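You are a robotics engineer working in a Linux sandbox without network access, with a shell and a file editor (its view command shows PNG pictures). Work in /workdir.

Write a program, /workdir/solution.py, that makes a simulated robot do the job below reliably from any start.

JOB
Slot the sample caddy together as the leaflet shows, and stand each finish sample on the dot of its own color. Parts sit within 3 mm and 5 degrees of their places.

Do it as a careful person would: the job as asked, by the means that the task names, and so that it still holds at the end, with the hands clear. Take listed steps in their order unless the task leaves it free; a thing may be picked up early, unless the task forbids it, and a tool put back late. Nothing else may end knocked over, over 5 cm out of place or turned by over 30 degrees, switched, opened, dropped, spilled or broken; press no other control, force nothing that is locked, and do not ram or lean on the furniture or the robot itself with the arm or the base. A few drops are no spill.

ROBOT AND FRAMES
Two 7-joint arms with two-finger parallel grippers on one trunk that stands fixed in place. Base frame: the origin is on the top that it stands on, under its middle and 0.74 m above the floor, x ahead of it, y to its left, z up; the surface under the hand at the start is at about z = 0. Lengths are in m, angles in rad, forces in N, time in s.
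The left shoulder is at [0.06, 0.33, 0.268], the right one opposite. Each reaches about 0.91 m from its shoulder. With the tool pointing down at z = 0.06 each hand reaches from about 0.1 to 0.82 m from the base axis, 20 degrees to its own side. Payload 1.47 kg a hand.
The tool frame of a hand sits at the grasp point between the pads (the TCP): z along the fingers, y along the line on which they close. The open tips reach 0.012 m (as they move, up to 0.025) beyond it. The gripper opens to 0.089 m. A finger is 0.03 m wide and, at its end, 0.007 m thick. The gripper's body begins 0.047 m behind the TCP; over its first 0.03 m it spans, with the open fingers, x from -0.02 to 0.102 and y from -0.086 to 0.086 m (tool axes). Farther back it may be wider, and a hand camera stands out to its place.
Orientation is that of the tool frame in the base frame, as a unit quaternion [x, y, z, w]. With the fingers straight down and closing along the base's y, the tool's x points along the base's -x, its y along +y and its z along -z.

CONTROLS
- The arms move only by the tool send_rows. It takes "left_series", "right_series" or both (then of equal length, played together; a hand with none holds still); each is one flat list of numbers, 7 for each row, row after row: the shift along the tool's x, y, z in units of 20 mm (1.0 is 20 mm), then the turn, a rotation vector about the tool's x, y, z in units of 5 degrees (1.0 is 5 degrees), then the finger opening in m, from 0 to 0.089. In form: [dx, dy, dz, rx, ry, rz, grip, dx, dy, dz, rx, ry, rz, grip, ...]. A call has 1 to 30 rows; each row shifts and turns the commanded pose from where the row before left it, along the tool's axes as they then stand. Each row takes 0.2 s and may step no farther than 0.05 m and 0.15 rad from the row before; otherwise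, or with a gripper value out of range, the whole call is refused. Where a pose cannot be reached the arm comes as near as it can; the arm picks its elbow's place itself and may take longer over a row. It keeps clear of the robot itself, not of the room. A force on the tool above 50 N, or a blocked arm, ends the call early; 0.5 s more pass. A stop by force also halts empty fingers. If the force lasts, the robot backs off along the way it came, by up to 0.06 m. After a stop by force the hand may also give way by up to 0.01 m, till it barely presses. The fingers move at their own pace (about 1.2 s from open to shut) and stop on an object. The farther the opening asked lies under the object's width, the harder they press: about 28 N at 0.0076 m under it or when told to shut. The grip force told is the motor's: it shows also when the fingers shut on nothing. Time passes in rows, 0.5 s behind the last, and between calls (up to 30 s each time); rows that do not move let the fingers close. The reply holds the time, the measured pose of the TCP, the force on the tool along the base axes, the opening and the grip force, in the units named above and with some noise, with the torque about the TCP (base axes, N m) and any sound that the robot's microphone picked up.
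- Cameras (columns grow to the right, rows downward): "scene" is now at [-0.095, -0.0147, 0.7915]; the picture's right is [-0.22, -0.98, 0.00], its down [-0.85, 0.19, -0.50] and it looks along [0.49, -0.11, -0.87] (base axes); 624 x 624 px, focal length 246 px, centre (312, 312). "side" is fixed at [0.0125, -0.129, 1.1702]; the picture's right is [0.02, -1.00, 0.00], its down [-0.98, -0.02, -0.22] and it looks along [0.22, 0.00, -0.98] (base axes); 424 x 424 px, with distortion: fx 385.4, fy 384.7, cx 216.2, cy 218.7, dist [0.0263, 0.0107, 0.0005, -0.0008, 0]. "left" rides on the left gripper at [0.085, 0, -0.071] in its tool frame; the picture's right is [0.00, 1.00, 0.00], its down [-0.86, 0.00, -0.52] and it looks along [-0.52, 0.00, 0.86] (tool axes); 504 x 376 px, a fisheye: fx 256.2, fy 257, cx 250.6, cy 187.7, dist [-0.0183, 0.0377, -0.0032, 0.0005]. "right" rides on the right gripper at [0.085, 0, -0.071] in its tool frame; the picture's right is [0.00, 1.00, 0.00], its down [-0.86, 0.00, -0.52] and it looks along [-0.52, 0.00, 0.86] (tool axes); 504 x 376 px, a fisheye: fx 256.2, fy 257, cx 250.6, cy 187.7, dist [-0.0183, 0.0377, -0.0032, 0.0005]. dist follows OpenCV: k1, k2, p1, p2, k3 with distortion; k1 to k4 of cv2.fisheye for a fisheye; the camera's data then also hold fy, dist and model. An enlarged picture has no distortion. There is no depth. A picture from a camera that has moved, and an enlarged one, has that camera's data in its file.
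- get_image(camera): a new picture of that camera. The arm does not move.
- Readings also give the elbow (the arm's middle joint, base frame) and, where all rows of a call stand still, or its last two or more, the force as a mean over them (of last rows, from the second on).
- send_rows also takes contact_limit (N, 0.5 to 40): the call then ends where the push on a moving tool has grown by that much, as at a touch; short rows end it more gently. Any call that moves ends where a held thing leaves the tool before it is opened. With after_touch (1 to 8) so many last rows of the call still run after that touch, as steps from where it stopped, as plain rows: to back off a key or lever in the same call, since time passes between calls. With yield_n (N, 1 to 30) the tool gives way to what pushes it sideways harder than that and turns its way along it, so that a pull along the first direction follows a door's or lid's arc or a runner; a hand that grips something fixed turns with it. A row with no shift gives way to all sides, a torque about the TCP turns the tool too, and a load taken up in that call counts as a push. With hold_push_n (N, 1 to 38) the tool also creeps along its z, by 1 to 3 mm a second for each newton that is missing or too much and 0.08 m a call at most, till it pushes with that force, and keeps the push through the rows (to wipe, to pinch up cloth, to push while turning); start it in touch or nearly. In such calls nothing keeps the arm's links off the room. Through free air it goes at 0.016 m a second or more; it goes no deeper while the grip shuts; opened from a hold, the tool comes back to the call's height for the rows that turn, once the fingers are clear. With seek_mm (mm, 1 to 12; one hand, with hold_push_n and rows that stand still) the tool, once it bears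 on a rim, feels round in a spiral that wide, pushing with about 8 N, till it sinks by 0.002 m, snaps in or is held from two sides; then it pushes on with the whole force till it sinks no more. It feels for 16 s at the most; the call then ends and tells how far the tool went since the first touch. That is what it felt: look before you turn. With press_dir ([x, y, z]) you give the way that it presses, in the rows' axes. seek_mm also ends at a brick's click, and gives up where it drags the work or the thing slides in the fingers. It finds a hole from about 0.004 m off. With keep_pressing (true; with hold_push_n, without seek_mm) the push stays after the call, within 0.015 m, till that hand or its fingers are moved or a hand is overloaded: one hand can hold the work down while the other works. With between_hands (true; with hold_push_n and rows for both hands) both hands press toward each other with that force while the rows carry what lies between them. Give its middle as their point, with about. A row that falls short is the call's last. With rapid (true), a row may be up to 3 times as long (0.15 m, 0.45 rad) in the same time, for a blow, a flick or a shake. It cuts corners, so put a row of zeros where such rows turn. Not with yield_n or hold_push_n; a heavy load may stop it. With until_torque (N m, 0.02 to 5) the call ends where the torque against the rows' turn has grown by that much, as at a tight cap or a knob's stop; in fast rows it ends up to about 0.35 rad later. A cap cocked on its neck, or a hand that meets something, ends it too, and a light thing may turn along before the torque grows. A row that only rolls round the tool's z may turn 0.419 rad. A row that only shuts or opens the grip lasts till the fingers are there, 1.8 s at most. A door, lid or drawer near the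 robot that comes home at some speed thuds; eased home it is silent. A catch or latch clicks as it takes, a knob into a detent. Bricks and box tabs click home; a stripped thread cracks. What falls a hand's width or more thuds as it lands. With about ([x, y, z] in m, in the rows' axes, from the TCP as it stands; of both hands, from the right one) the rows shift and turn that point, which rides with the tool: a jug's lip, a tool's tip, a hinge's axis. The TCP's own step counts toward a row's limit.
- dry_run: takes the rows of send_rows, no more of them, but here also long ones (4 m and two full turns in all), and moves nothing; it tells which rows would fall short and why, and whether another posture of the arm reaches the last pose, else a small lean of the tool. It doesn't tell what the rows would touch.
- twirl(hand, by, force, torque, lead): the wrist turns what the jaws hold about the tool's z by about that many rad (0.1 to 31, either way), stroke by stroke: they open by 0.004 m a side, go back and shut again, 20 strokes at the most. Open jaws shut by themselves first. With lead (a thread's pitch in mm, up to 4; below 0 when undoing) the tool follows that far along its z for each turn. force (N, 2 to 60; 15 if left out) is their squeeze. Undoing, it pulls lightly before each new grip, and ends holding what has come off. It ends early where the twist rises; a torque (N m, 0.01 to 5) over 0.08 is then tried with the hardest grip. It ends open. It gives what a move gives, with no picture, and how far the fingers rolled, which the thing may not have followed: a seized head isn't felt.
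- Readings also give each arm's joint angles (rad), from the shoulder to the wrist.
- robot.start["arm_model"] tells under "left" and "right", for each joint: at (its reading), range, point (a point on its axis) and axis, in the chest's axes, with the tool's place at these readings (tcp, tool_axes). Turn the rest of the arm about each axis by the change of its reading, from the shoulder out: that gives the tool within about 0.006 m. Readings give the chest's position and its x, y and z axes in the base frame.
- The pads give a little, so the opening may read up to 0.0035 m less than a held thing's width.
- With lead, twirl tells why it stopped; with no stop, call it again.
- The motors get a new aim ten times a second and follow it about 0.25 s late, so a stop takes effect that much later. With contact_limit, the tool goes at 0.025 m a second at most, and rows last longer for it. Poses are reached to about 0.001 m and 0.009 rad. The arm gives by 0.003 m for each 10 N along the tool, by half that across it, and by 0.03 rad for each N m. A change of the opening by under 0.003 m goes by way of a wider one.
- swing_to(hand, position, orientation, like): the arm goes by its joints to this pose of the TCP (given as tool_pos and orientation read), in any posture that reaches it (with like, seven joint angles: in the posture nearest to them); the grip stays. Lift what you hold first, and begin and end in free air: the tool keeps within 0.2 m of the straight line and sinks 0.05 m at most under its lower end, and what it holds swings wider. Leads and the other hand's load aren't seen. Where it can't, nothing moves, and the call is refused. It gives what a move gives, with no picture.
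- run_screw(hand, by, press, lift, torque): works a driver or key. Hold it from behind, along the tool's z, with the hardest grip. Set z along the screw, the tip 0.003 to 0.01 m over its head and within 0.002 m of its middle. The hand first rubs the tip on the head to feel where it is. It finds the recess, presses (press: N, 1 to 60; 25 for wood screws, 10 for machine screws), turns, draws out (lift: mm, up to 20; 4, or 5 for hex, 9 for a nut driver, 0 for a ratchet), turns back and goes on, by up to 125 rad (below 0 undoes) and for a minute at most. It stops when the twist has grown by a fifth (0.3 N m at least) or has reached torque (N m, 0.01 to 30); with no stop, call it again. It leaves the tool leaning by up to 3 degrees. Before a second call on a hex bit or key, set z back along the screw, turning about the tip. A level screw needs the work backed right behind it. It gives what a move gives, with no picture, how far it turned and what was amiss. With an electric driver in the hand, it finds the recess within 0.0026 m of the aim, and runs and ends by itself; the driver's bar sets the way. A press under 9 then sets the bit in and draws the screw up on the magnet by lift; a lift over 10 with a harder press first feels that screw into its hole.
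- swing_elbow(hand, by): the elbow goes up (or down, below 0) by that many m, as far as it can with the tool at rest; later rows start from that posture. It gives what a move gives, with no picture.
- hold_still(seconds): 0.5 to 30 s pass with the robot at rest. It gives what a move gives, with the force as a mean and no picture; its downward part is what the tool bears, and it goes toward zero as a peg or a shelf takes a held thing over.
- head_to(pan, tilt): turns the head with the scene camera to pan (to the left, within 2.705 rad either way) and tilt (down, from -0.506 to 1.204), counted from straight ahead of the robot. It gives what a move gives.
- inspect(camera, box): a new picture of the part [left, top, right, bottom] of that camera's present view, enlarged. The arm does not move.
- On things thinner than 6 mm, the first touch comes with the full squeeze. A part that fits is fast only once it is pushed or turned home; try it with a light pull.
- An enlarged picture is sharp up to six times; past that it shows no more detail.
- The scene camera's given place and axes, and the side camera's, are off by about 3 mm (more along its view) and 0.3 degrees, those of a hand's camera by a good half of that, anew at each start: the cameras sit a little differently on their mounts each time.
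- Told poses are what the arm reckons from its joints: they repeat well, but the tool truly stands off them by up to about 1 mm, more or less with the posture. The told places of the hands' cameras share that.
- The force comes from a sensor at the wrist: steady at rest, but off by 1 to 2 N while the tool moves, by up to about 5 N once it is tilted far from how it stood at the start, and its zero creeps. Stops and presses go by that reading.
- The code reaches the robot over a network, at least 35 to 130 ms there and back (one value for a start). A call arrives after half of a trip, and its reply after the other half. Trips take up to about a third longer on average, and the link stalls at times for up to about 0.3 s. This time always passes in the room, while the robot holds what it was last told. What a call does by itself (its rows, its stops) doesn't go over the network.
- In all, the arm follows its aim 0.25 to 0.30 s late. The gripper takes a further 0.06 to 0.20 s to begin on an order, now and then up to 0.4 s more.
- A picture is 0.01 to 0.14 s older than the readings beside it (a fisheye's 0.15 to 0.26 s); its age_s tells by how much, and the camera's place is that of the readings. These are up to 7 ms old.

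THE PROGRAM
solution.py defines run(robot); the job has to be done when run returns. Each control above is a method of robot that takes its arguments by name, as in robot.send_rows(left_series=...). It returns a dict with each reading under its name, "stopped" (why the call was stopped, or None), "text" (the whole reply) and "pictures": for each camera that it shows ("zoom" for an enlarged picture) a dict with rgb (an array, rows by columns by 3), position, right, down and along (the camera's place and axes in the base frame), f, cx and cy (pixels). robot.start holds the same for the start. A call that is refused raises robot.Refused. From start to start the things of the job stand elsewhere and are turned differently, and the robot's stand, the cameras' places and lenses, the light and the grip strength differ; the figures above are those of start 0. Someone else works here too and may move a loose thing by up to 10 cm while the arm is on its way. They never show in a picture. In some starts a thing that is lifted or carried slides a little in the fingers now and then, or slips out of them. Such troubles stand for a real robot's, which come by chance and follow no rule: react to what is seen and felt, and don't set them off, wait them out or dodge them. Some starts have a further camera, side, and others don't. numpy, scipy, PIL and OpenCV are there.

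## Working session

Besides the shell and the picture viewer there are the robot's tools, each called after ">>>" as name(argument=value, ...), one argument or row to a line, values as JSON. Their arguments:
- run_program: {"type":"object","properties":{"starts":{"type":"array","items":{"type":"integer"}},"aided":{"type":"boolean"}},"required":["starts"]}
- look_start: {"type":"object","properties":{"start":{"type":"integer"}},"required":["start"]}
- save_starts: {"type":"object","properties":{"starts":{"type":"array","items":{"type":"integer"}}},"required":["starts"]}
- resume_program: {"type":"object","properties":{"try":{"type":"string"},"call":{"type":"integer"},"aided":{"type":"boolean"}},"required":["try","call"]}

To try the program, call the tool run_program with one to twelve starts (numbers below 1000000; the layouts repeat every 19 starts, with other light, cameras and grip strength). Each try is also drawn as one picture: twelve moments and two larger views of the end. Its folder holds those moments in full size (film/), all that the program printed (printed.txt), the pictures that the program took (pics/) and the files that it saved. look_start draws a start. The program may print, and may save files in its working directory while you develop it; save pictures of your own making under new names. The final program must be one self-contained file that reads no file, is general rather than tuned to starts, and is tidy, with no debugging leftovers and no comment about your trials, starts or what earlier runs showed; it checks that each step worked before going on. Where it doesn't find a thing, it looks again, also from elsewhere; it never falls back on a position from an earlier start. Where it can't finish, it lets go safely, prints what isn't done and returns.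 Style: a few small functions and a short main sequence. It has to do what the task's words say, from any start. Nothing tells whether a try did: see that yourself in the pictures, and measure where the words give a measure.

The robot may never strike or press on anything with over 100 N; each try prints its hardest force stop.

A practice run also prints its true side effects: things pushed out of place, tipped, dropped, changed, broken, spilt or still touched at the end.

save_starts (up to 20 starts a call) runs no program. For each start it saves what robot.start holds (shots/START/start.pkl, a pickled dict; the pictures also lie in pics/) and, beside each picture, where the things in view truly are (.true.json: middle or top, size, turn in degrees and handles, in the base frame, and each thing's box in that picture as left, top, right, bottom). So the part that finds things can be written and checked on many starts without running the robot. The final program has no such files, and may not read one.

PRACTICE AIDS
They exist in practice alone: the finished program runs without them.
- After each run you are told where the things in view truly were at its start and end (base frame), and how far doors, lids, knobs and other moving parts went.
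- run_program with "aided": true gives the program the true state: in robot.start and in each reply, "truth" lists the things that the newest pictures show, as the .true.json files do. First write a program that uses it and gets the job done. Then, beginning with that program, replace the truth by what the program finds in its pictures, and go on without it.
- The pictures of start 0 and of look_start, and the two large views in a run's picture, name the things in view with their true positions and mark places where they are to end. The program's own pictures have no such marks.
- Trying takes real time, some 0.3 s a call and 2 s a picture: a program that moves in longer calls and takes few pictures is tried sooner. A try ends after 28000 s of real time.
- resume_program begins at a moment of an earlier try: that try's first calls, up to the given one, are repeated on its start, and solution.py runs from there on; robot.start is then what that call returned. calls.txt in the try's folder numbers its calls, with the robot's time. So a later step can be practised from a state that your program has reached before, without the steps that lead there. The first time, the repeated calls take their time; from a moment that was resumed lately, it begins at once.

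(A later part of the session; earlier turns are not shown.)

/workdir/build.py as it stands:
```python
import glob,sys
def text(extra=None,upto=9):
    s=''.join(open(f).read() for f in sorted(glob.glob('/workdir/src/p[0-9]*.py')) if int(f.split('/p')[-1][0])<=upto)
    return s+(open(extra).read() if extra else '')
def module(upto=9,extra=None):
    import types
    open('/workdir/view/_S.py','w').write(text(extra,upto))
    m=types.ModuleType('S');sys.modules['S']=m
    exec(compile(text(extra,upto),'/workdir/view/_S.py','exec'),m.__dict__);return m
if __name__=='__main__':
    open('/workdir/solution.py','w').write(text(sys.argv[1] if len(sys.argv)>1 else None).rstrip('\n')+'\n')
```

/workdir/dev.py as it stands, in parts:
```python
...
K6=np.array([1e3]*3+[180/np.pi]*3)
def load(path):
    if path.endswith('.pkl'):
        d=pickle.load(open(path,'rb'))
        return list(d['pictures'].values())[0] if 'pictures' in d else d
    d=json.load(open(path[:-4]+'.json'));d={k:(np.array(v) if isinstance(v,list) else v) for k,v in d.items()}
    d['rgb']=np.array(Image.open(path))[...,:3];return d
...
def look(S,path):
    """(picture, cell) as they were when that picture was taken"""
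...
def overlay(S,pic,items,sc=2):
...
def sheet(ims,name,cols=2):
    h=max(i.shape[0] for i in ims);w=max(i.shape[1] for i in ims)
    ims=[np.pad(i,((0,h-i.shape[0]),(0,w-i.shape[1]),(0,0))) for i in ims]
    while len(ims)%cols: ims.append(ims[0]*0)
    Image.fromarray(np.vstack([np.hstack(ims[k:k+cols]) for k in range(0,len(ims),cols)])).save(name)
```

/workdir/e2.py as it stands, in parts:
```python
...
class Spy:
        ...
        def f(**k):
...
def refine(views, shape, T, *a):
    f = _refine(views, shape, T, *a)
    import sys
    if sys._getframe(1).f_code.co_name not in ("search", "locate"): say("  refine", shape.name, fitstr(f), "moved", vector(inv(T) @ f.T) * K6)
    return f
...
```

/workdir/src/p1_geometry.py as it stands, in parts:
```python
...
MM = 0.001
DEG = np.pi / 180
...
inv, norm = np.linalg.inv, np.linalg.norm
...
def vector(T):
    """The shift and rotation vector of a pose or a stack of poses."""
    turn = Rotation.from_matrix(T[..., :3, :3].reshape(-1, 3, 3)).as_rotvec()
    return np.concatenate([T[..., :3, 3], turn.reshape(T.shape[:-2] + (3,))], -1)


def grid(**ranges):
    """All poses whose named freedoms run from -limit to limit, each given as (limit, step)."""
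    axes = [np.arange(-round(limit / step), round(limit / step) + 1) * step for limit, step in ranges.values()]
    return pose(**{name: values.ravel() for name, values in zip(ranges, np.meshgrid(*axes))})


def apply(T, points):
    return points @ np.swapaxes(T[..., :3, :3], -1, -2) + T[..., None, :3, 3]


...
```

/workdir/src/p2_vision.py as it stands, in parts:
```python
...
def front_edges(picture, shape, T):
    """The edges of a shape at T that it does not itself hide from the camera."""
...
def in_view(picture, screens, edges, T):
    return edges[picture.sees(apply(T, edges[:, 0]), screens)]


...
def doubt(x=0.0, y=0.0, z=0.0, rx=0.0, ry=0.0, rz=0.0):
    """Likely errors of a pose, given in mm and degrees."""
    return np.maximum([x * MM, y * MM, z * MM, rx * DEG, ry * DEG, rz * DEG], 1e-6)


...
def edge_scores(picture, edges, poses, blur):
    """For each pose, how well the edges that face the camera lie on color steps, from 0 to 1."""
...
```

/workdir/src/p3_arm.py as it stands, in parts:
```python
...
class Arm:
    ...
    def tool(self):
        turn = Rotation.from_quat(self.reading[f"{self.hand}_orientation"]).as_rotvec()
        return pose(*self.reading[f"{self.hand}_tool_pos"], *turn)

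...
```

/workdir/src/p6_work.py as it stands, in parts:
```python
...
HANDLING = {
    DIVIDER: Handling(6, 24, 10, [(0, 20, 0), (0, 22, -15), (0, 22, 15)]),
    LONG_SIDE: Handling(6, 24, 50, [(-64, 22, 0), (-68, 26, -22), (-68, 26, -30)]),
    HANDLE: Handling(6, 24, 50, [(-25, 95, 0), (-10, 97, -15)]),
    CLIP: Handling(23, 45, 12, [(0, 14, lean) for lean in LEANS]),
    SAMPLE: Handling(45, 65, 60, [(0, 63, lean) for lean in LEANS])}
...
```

```bash
cd /workdir; awk '/=====/{f=1} f' runs/012_start12/log.txt | cut -c1-260 | sed 's/: the force on the tool changed.*//' | head -150
```

```text
24 #44 ===== 0 short divider
24 #44 plan short divider at [371.86 197.22  16.    -5.87] arm right grip [-0.  0. 45.  0.  0.  0.] q [ 1.09  0.5  -0.07  1.37  0.03  1.27 -2.02]
24 #45     swing_to right 85.8 [371.9 197.2 224.5] F [0.0, 0.1, -0.4] gap 0.0888 0.1   
24 #46     send_rows right 87.8 [372.  197.5 224.8] F [-0.1, 0.2, -0.3] gap 0.0243 0.0   right joints allow a turn about the tool's z of: [5.411, -1.047]
24 #48     picture right
24 #48 locate short divider [372.49 196.36  16.1    0.06  -0.04  -5.54] share 0.96 shown 0.68 moved [ 0.72 -0.78  0.1   0.06 -0.04  0.32]
25 #49     send_rows right 94.9 [372.7 197.  106.1] F [-0.1, 0.0, -0.1] gap 0.0243 0.0 {'contact_limit': 6}  right joints allow a turn about the tool's z of: [5.585, -1.396]
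25 #51     picture right
25 #51 locate short divider [372.62 197.24  16.49   0.14  -0.04  -5.76] share 0.92 shown 1.00 moved [ 0.04  0.89  0.38  0.08  0.01 -0.22]
25 #52     send_rows right 98.6 [372.2 197.6  61.5] F [-0.2, 0.3, 0.0] gap 0.0243 0.1 {'contact_limit': 6}  right joints allow a turn about the tool's z of: [5.585, -1.571]
25 #53     send_rows right 100.0 [372.2 197.5  61.4] F [-0.1, 0.0, -0.2] gap 0.006 22.3   right joints allow a turn about the tool's z of: [5.585, -1.571]
25 #54     send_rows right 101.8 [372.5 197.  225.7] F [-0.4, 0.0, -0.9] gap 0.006 22.2   right joints allow a turn about the tool's z of: [5.411, -1.047]
25 #55     swing_to right 104.0 [342.6 -82.9 224.9] F [0.2, 0.2, -0.8] gap 0.006 22.5   
25 #57     picture right
25 #57   refine short divider [342.57 -82.04 179.84  -0.01   0.16  -5.99] share 0.94 shown 0.91 moved [-0.16  0.18 -0.18  0.02  0.11 -0.03]
25 #57   refine caddy [352.25  12.61  20.04  -0.04  -0.01  -5.8 ] share 1.00 shown 0.89 moved [-0.84 -0.02  0.04 -0.04 -0.02  0.01]
25 #57 line_up to go [  -0.15   -0.82 -159.72] turn [ 0.03 -0.18 -0.2 ] lag [ 0.46  0.55 -0.29 -0.02  0.08  0.08]
25 #58     send_rows right 111.3 [342.9 -83.2  90.4] F [-0.2, -0.1, -0.6] gap 0.006 22.2 {'contact_limit': 6}  right joints allow a turn about the tool's z of: [5.411, -0.698]
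25 #60     picture right
25 #60   refine short divider [343.23 -83.06  45.71   0.07  -0.45  -5.47] share 0.95 shown 0.89 moved [ 0.19  0.06  0.11  0.06 -0.16  0.02]
25 #60   refine caddy [352.3   13.04  20.08   0.03  -0.06  -5.77] share 1.00 shown 0.78 moved [-0.83  0.41  0.08  0.03 -0.06  0.04]
25 #60 line_up to go [ -0.27   0.6  -25.68] turn [0.06 0.39 0.3 ] lag [-0.03  0.22 -0.41 -0.18 -0.08 -0.19]
25 #61     send_rows right 113.6 [342.3 -82.8  78.9] F [-0.3, -0.3, -0.2] gap 0.006 22.9 {'contact_limit': 6}  right joints allow a turn about the tool's z of: [5.236, -0.698]
25 #63     picture right
25 #63   refine short divider [342.68 -82.5   34.41   0.08   0.1   -5.98] share 0.94 shown 0.89 moved [-0.16  0.05  0.16  0.05  0.04  0.01]
25 #63   refine caddy [352.7   13.04  20.43   0.01  -0.1   -5.8 ] share 1.00 shown 0.73 moved [-0.44  0.46  0.43  0.01 -0.09  0.01]
25 #63 line_up to go [  0.17   0.1  -14.  ] turn [ 0.06 -0.2  -0.19] lag [ 0.28 -0.02 -0.38 -0.1  -0.01 -0.02]
25 #64     send_rows right 116.6 [342.9 -82.2  65.6] F [-0.6, -0.2, 0.4] gap 0.006 22.2 {'contact_limit': 8} stopped in row 2 (right hand)
25 #66     picture right
25 #66   refine short divider [342.98 -82.08  20.81   0.04   0.03  -6.  ] share 0.95 shown 0.83 moved [-0.06  0.    0.12 -0.03 -0.1  -0.02]
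25 #66   refine caddy [352.5   13.08  20.27   0.02  -0.1   -5.78] share 0.99 shown 0.67 moved [-0.64  0.47  0.27  0.02 -0.1   0.02]
25 #66 line_up to go [-0.25 -0.32 -0.57] turn [ 0.02 -0.13 -0.22] lag [-0.09  0.11  0.    0.    0.    0.  ]
25 #67     send_rows right 119.1 [343.  -82.1  65.5] F [0.0, 0.3, 0.2] gap 0.0129 0.0   right joints allow a turn about the tool's z of: [5.236, -0.698]
25 #68     send_rows right 120.9 [341.8 -81.2 224.5] F [0.1, -0.1, -0.4] gap 0.0129 0.0   right joints allow a turn about the tool's z of: [6.109, -0.873]
25 #70     picture right
25 #70   refine short divider [343.14 -82.61  20.72  -0.22  -0.64  -6.05] share 0.99 shown 0.98 moved [-0.28  0.33  0.72 -0.18 -0.64 -0.25]
25 #70 ===== 1 short divider
25 #70 plan short divider at [375.95 237.01  16.    -5.87] arm right grip [-0.  0. 45.  0.  0.  0.] q [ 1.08  0.66 -0.03  1.11  0.02  1.36 -1.99]
26 #71     swing_to right 125.5 [376.3 236.8 225. ] F [-0.4, 0.0, -0.1] gap 0.0129 0.1   
26 #72     send_rows right 126.8 [376.3 236.8 225. ] F [-0.2, 0.2, -0.2] gap 0.024 0.1   right joints allow a turn about the tool's z of: [5.411, -1.222]
26 #74     picture right
26 #74 locate short divider [376.01 235.64  16.04  -0.09   0.    -5.64] share 0.95 shown 1.00 moved [ 0.2  -1.35  0.04 -0.09 -0.    0.23]
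26 #75     send_rows right 133.8 [375.8 235.3 105.7] F [-0.2, 0.1, -0.3] gap 0.024 0.1 {'contact_limit': 6}  right joints allow a turn about the tool's z of: [5.411, -1.222]
26 #77     picture right
26 #77 locate short divider [376.85 236.48  16.46  -0.12   0.03  -5.73] share 0.81 shown 1.00 moved [ 0.76  0.92  0.41 -0.03  0.03 -0.09]
26 #78     send_rows right 137.5 [376.8 236.4  61.3] F [-0.1, -0.2, -0.2] gap 0.024 0.0 {'contact_limit': 6}  right joints allow a turn about the tool's z of: [5.411, -1.396]
26 #79     send_rows right 138.9 [376.8 236.4  61.3] F [-0.4, 0.5, -0.2] gap 0.006 22.7   right joints allow a turn about the tool's z of: [5.411, -1.396]
26 #80     send_rows right 140.8 [376.8 234.9 224.3] F [-0.4, 0.0, -0.4] gap 0.006 22.3   right joints allow a turn about the tool's z of: [5.411, -1.222]
26 #81     swing_to right 143.2 [349.8 -19.9 224.7] F [-0.2, 0.2, -0.8] gap 0.006 22.4   
26 #83     picture right
26 #83   refine short divider [349.7  -19.97 179.9    0.18   0.1   -5.99] share 0.96 shown 0.91 moved [-0.21 -0.15  0.21  0.25  0.12  0.05]
26 #83   refine caddy [352.88  12.79  20.05  -0.25   0.01  -5.82] share 0.93 shown 0.91 moved [-0.23  0.22  0.05 -0.25 -0.   -0.02]
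26 #83 line_up to go [  -0.12    1.26 -159.71] turn [ 0.42 -0.11 -0.17] lag [-0.1  -0.63  0.24  0.01  0.03  0.16]
26 #84     send_rows right 150.5 [349.7 -18.4  90.3] F [-0.2, 0.4, -0.4] gap 0.006 22.4 {'contact_limit': 6}  right joints allow a turn about the tool's z of: [5.236, -0.873]
27 #86     picture right
27 #86   refine short divider [349.83 -18.64  45.73  -0.42  -0.06  -5.54] share 0.93 shown 0.90 moved [ 0.12 -0.06  0.09 -0.03 -0.16 -0.05]
27 #86   refine caddy [352.94  13.42  20.21  -0.11  -0.03  -5.78] share 0.95 shown 0.86 moved [-0.23  0.86  0.21 -0.11 -0.03  0.02]
27 #86 line_up to go [ -0.1   -0.01 -25.45] turn [-0.31  0.05  0.24] lag [-0.05  0.01 -0.17  0.16  0.11 -0.13]
27 #87     send_rows right 153.7 [349.7 -18.3  78.8] F [-0.5, 0.2, -0.4] gap 0.006 22.4 {'contact_limit': 6}  right joints allow a turn about the tool's z of: [5.236, -0.873]
27 #89     picture right
27 #89   refine short divider [349.38 -18.03  34.24   0.09  -0.01  -6.04] share 0.96 shown 0.83 moved [ 0.03 -0.03 -0.1  -0.03  0.02  0.01]
27 #89   refine caddy [352.81  13.18  20.34  -0.09  -0.03  -5.77] share 0.97 shown 0.83 moved [-0.34  0.6   0.34 -0.09 -0.03  0.03]
27 #89 line_up to go [  0.2   -0.49 -13.86] turn [ 0.18 -0.03 -0.27] lag [ 0.05  0.01 -0.02 -0.1   0.09  0.09]
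27 #90     send_rows right 156.7 [349.5 -18.9  65.2] F [-0.4, -0.2, 0.3] gap 0.006 22.4 {'contact_limit': 8} stopped in row 2 (right hand)
27 #92     picture right
27 #92   refine short divider [349.24 -18.72  20.8   -0.02   0.12  -5.53] share 0.93 shown 0.90 moved [-0.2  -0.01  0.16 -0.09  0.12  0.  ]
27 #92   refine caddy [352.75  13.39  20.3   -0.13  -0.02  -5.74] share 0.96 shown 0.78 moved [-0.42  0.81  0.3  -0.13 -0.02  0.06]
27 #92 line_up to go [ 0.21  0.36 -0.43] turn [ 0.11 -0.14  0.21] lag [-0.1   0.01  0.   -0.   -0.   -0.  ]
27 #93     send_rows right 159.0 [349.6 -18.8  65.2] F [0.1, 0.0, 0.0] gap 0.0129 0.0   right joints allow a turn about the tool's z of: [5.411, -0.873]
27 #94     send_rows right 160.9 [349.5 -17.4 225.4] F [-0.1, 0.2, -0.5] gap 0.0129 0.1   right joints allow a turn about the tool's z of: [5.236, -0.873]
27 #96     picture right
27 #96   refine short divider [349.68 -19.43  20.55  -0.41  -0.56  -5.55] share 0.98 shown 1.00 moved [-0.16 -0.15  0.55 -0.38 -0.58  0.25]
27 #96 ===== 2 short divider
27 #96 plan short divider at [380.04 276.8   16.    -5.87] arm right grip [-0.  0. 45.  0.  0.  0.] q [ 1.08  0.93  0.    0.67 -0.    1.55 -1.95]
27 #97     swing_to right 165.1 [379.4 277.  224.2] F [-0.3, 0.2, -0.6] gap 0.0129 0.1   
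27 #98     send_rows right 166.1 [380.4 277.3 225. ] F [-0.2, 0.1, -0.1] gap 0.024 0.1   right joints allow a turn about the tool's z of: [5.236, -1.222]
27 #100     picture right
27 #100 locate short divider [381.   275.87  16.05  -0.02  -0.01  -5.45] share 0.90 shown 0.98 moved [ 1.06 -0.82  0.05 -0.02 -0.01  0.41]
28 #101     send_rows right 173.2 [381.3 276.3 106.6] F [-0.4, -0.1, -0.2] gap 0.024 0.0 {'contact_limit': 6}  right joints allow a turn about the tool's z of: [5.236, -1.222]
28 #103     picture right
28 #103 locate short divider [381.37 276.54  16.17  -0.04   0.    -5.74] share 0.94 shown 1.00 moved [ 0.3   0.7   0.12 -0.01  0.01 -0.29]
28 #104     send_rows right 176.9 [381.7 276.8  61.4] F [0.1, 0.0, -0.3] gap 0.024 0.0 {'contact_limit': 6}  right joints allow a turn about the tool's z of: [5.411, -1.222]
28 #105     send_rows right 178.3 [381.7 276.6  61.2] F [0.1, -0.1, -0.5] gap 0.006 22.0   right joints allow a turn about the tool's z of: [5.411, -1.222]
28 #106     send_rows right 180.2 [381.1 276.  224.7] F [-0.4, -0.1, -0.7] gap 0.006 22.8   right joints allow a turn about the tool's z of: [5.061, -1.222]
28 #107     swing_to right 182.8 [356.9  44.2 225.5] F [-0.2, 0.0, -0.5] gap 0.006 22.1   
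28 #109     picture right
28 #109   refine short divider [356.16  44.69 180.65  -0.01  -0.02  -5.57] share 0.92 shown 0.88 moved [-0.3   0.03  0.16  0.08  0.01  0.23]
28 #109   refine caddy [353.2   12.58  19.94   0.06  -0.04  -5.71] share 0.93 shown 0.93 moved [ 0.11  0.04 -0.06  0.06 -0.04  0.09]
28 #109 line_up to go [   0.2    -0.32 -160.68] turn [-0.07 -0.02  0.14] lag [-0.32  0.32 -0.47  0.04 -0.   -0.06]
28 #110     send_rows right 190.1 [357.1  44.4  89.9] F [0.1, -0.2, -0.6] gap 0.006 22.1 {'contact_limit': 6}  right joints allow a turn about the tool's z of: [5.934, -1.047]
28 #112     picture right
28 #112   refine short divider [356.32  44.62  45.19  -0.09  -0.05  -5.55] share 0.93 shown 0.87 moved [-0.1  -0.04  0.37 -0.05 -0.05  0.  ]
28 #112   refine caddy [353.06  12.96  20.46  -0.01  -0.02  -5.7 ] share 0.93 shown 0.87 moved [-0.07  0.41  0.46 -0.01 -0.02  0.1 ]
28 #112 line_up to go [ -0.06   0.12 -24.74] turn [-0.07  0.03  0.16] lag [-0.31  0.34 -0.35  0.1   0.02 -0.2 ]
28 #113     send_rows right 192.5 [357.   44.6  78.8] F [-0.2, -0.2, -0.7] gap 0.006 22.3 {'contact_limit': 6}  right joints allow a turn about the tool's z of: [5.934, -1.047]
28 #115     picture right
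28 #115   refine short divider [356.3   44.63  34.64  -0.04  -0.09  -6.07] share 0.95 shown 0.89 moved [ 0.11 -0.04 -0.2   0.   -0.01 -0.03]
28 #115   refine caddy [352.98  13.07  20.8   -0.01  -0.04  -5.71] share 0.93 shown 0.84 moved [-0.16  0.52  0.8  -0.01 -0.04  0.09]
28 #115 line_up to go [ -0.11   0.26 -13.85] turn [-0.02  0.04 -0.36] lag [-0.08  0.3  -0.48  0.17 -0.01  0.1 ]
28 #116     send_rows right 195.6 [357.   45.   65.2] F [-0.2, -0.3, 0.6] gap 0.006 22.4 {'contact_limit': 8} stopped in row 2 (right hand)
29 #118     picture right
29 #118   refine short divider [356.49  45.08  20.81  -0.11  -0.02  -5.56] share 0.94 shown 0.88 moved [-0.16  0.    0.2  -0.07  0.05  0.01]
29 #118   refine caddy [353.08  12.8   20.62   0.01  -0.06  -5.71] share 0.92 shown 0.74 moved [-0.03  0.26  0.62  0.01 -0.06  0.09]
29 #118 line_up to go [-0.27 -0.53 -0.19] turn [-0.12 -0.04  0.15] lag [-0. -0.  0.  0. -0.  0.]
29 #119     send_rows right 197.8 [357.   45.   65.1] F [-0.5, 0.2, -0.1] gap 0.0129 0.1   right joints allow a turn about the tool's z of: [5.934, -1.047]
29 #120     send_rows right 199.7 [357.3  44.5 224.3] F [-0.2, -0.2, 0.1] gap 0.0129 0.0   right joints allow a turn about the tool's z of: [5.061, -0.873]
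29 #122     picture right
29 #122   refine short divider [356.65  44.48  20.13  -0.25  -0.83  -5.59] share 0.99 shown 0.99 moved [ 0.32  0.13  0.13 -0.21 -0.84  0.21]
29 #122 ===== 3 short divider
29 #122 plan short divider at [384.13 316.59  16.    -5.87] arm left grip [-0.  0. 45.  0.  0.  0.] q [ 0.03 -0.5   0.01  2.52  0.    1.12 -0.06]
29 #123     swing_to right 203.5 [535.5  81.3 506.3] F [-0.4, 0.1, 0.0] gap 0.0129 0.1   
29 #124     swing_to right 205.9 [ 605.8 -139.1  779.8] F [-0.3, 0.2, -0.3] gap 0.0129 0.1   
29 #125     swing_to left 207.7 [635.  309.7 652.5] F [0.3, -0.1, 0.0] gap 0.0888 0.1   
29 #126     swing_to left 211.4 [384.  316.3 225.5] F [-0.1, -0.2, 0.1] gap 0.0888 0.0   
29 #127     send_rows left 213.2 [384.1 316.3 225.4] F [0.0, 0.0, 0.1] gap 0.0237 0.0   left joints allow a turn about the tool's z of: [4.189, -4.189]
29 #129     picture left
29 #129 locate short divider [384.55 316.43  16.1    0.04   0.   173.9 ] share 0.95 shown 1.00 moved [-0.43  0.12  0.1   0.   -0.03 -0.24]
30 #130     send_rows left 220.2 [384.4 316.3 106.2] F [0.2, 0.1, 0.5] gap 0.0237 0.3 {'contact_limit': 6}  left joints allow a turn about the tool's z of: [3.84, -3.84]
30 #132     picture left
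30 #132 locate short divider [382.46 316.78  15.83  -0.09   0.28 173.98] share 0.82 shown 1.00 moved [ 2.11 -0.13 -0.28  0.18  0.1   0.09]
30 #133     send_rows left 223.9 [382.2 317.2  60.4] F [0.5, 0.2, 0.3] gap 0.0237 0.0 {'contact_limit': 6}  left joints allow a turn about the tool's z of: [3.142, -3.316]
30 #134     send_rows left 225.3 [382.3 317.2  60.4] F [0.3, -0.1, 0.2] gap 0.006 22.4   left joints allow a turn about the tool's z of: [3.142, -3.316]
30 #135     send_rows left 227.2 [382.2 317.3 225.6] F [-0.2, -0.1, -0.1] gap 0.006 22.6   left joints allow a turn about the tool's z of: [4.189, -4.363]
30 #136     swing_to left 229.3 [362.6 108.  224.9] F [0.2, 0.2, 0.0] gap 0.006 22.6   
30 #138     picture left
30 #138   refine short divider [362.68 108.23 180.05   1.19  -0.45 174.21] share 0.57 shown 0.89 moved [ 0.41 -0.25  0.17 -0.46 -0.96  0.05]
30 #138   refine caddy [352.81  13.59  20.29  -0.05  -0.09  -5.86] share 0.97 shown 0.94 moved [-0.38  1.01  0.29 -0.04 -0.1  -0.06]
30 #138 line_up to go [  -0.74    1.16 -159.84] turn [-0.3   0.89  0.07] lag [ 0.03  0.02 -0.23 -0.07 -0.05  0.1 ]
30 #139     send_rows left 236.6 [362.2 109.6  89.8] F [0.2, -0.1, 0.1] gap 0.006 22.3 {'contact_limit': 6}  left joints allow a turn about the tool's z of: [3.665, -2.443]
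30 #141     picture left
30 #141   refine short divider [360.93 109.57  44.75   2.06  -0.43 174.27] share 0.51 shown 0.90 moved [ 2.01 -0.26 -0.34 -0.24 -1.49  0.03]
30 #141   refine caddy [352.83  13.51  20.26  -0.14  -0.02  -5.89] share 0.96 shown 0.74 moved [-0.35  0.94  0.26 -0.14 -0.02 -0.08]
30 #141 line_up to go [  0.69  -0.18 -24.71] turn [-0.36  1.39  0.16] lag [ 0.26 -0.14 -0.36 -0.06 -0.01  0.03]
30 #142     send_rows left 238.9 [362.3 109.2  88.5] F [0.4, 0.1, 0.1] gap 0.006 22.5 {'contact_limit': 6} stopped in row 1 (left hand)
```

```bash
cd /workdir && python3 -c "
from dev import *
ims=[pickle.load(open(f'runs/012_start12/look_{n:04d}.pkl','rb'))['data']['rgb'] for n in (109,112,132,138,141)]
sheet([cv2.resize(i,None,fx=1.25,fy=1.25,interpolation=cv2.INTER_CUBIC) for i in ims],'view/a.png',3)
s=pickle.load(open('shots/5/start.pkl','rb'));print(s['arm_model']['right']['tcp'],s['arm_model']['right']['tool_axes'],s['right_tool_pos'],s['right_orientation'],s['chest position'],s['chest axes'])"
```

```text
[0.459, -0.1689, 0.0051] [[-1.0, 0.0007, 0.0015], [0.0007, 1.0, -0.0041], [-0.0015, -0.0041, -1.0]] [0.4591, -0.1687, 0.2732] [0.0, 1.0, -0.002, -0.001] [-0.0002, 0.0002, 0.2679] [[1.0, 0.0004, 0.0], [-0.0004, 1.0, 0.0], [0.0, 0.0, 1.0]]
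```

View /workdir/view/a.png

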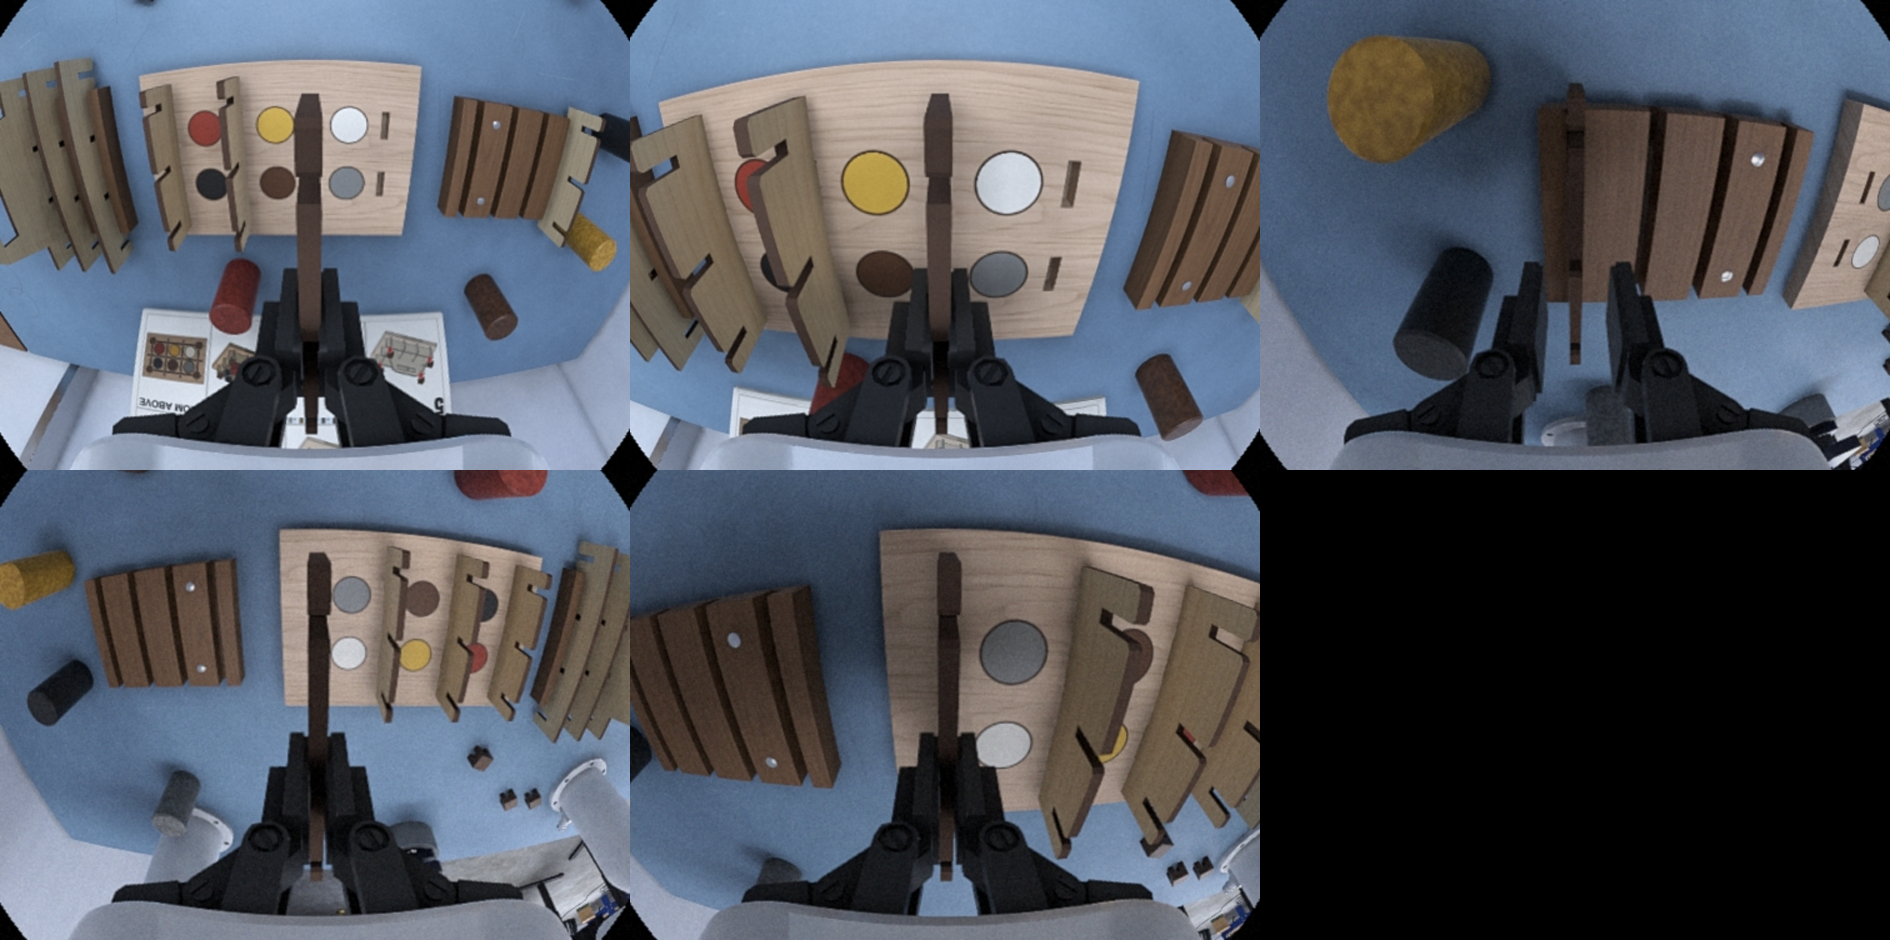

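```bash
cd /workdir && cat > t3.py <<'E'
import build,time
from dev import *
S=build.module();MM=S.MM;DEG=S.DEG
ims=[]
for n in (57,60,109,138,141):
    p,c=look(S,f'runs/012_start12/look_{n:04d}.pkl')
    h='left' if n>125 else 'right';tool=c.d['tools'][h]
    G=S.HANDLING[S.DIVIDER].grips[0]
    poses=tool@S.grid(x=(0.008,0.002),z=(0.02,0.002),ry=(12*DEG,2*DEG))@S.inv(G)
    view=(p,p.screens);t0=time.time()
    mid=poses[len(poses)//2]
    for blur in (0.5,1,1.5):
      edges=S.in_view(*view,S.front_edges(p,S.DIVIDER,mid),mid);edges=edges[::1+len(edges)//150]
      sc=S.edge_scores(p,edges,poses,blur*MM);marks=S.apply(poses,edges[::15,0])
      line=''
      for k in range(4):
        b=sc.argmax();f=S.refine([view],S.DIVIDER,poses[b],S.doubt(2,.5,2,.4,2,.4),2*MM)
        line+=f' | {sc[b]:.2f} {(S.vector(S.inv(tool@S.inv(G))@f.T)*K6)[[0,2,4]]} {f.share:.2f}'
        sc[abs(marks-marks[b]).max((1,2))<0.004]=-1
        if k==0: best=f
      print(n,blur,line)
    ims.append(overlay(S,p,[(S.DIVIDER,best.T,p.screens)],3)[100:1100,560:960])
sheet(ims,'view/a.png',5)
E
python3 t3.py
```

```text
57 0.5  | 0.90 [ 0.07 -0.31  0.17] 0.94 | 0.88 [-0.18 -0.05  0.19] 0.96 | 0.87 [-1.61 -4.09  2.68] 0.95 | 0.87 [ 2.94 -0.19  2.76] 0.77
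57 1  | 0.93 [ 0.07 -0.31  0.17] 0.94 | 0.92 [-0.18 -0.05  0.19] 0.96 | 0.91 [ 2.94 -0.19  2.76] 0.77 | 0.91 [-1.09 -2.32  1.68] 0.90
57 1.5  | 0.94 [-1.39  1.7   5.23] 0.79 | 0.93 [-0.48  0.1   0.49] 0.95 | 0.93 [-0.9   3.68  8.51] 0.67 | 0.93 [ 0.07 -0.31  0.17] 0.94
60 0.5  | 0.91 [-0.14  0.08  0.16] 0.96 | 0.90 [-0.24  0.3   0.14] 0.96 | 0.89 [ 0.17 -0.   -0.14] 0.95 | 0.86 [-1.42 -1.48  5.16] 0.86
60 1  | 0.92 [-0.14  0.08  0.16] 0.96 | 0.91 [-0.24  0.3   0.14] 0.96 | 0.91 [ 0.17 -0.   -0.14] 0.95 | 0.90 [-0.52  0.43  0.31] 0.96
60 1.5  | 0.92 [ 8.38 -9.68 -5.12] 0.68 | 0.92 [-0.39  0.56  0.25] 0.95 | 0.92 [-0.14  0.08  0.16] 0.96 | 0.92 [-0.24  0.3   0.14] 0.96
109 0.5  | 0.90 [-1.07 -0.29  0.43] 0.92 | 0.90 [-0.84 -0.61  0.2 ] 0.90 | 0.89 [-2.03 -1.77  1.67] 0.95 | 0.89 [-1.87 -0.33  1.28] 0.90
109 1  | 0.93 [-4.44 -0.14 -1.75] 0.71 | 0.93 [3.5  0.27 2.6 ] 0.73 | 0.93 [-6.07  0.48 -0.22] 0.73 | 0.93 [ 3.67 -0.67  2.76] 0.76
109 1.5  | 0.96 [-2.46  6.48 10.03] 0.69 | 0.95 [1.69 4.32 6.93] 0.62 | 0.95 [-1.75  4.04  1.87] 0.84 | 0.95 [2.25 0.5  2.55] 0.75
138 0.5  | 0.91 [ -1.02 -14.99  -1.44] 0.91 | 0.90 [ -1.61 -15.47  -2.34] 0.90 | 0.90 [ -2.4  -14.02  -1.49] 0.91 | 0.89 [ -0.36 -16.4   -4.09] 0.87
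138 1  | 0.93 [  2.56 -14.78   2.57] 0.76 | 0.93 [ -2.4  -14.02  -1.49] 0.91 | 0.93 [ -2.07 -13.12   0.88] 0.87 | 0.93 [ -1.02 -14.99  -1.44] 0.91
138 1.5  | 0.95 [ -4.63 -11.75   4.51] 0.74 | 0.94 [-11.99  -6.59   6.6 ] 0.59 | 0.94 [ -1.68 -14.96  -2.  ] 0.89 | 0.94 [  2.56 -14.78   2.57] 0.76
141 0.5  | 0.89 [ -1.59 -14.59  -0.97] 0.95 | 0.88 [ -2.04 -14.14  -0.57] 0.95 | 0.88 [ -1.77 -13.85   0.76] 0.92 | 0.87 [ -1.12 -14.94  -1.13] 0.94
141 1  | 0.91 [ -3.41 -12.93   0.36] 0.93 | 0.91 [ -3.45 -14.64  -2.19] 0.81 | 0.91 [ -1.77 -13.85   0.76] 0.92 | 0.91 [ -5.95 -14.65   1.97] 0.90
141 1.5  | 0.94 [-12.43  -4.35   6.48] 0.60 | 0.93 [ -7.23 -12.76   2.61] 0.81 | 0.93 [-13.71  -3.2    7.43] 0.62 | 0.92 [ -2.04 -14.14  -0.57] 0.95
```

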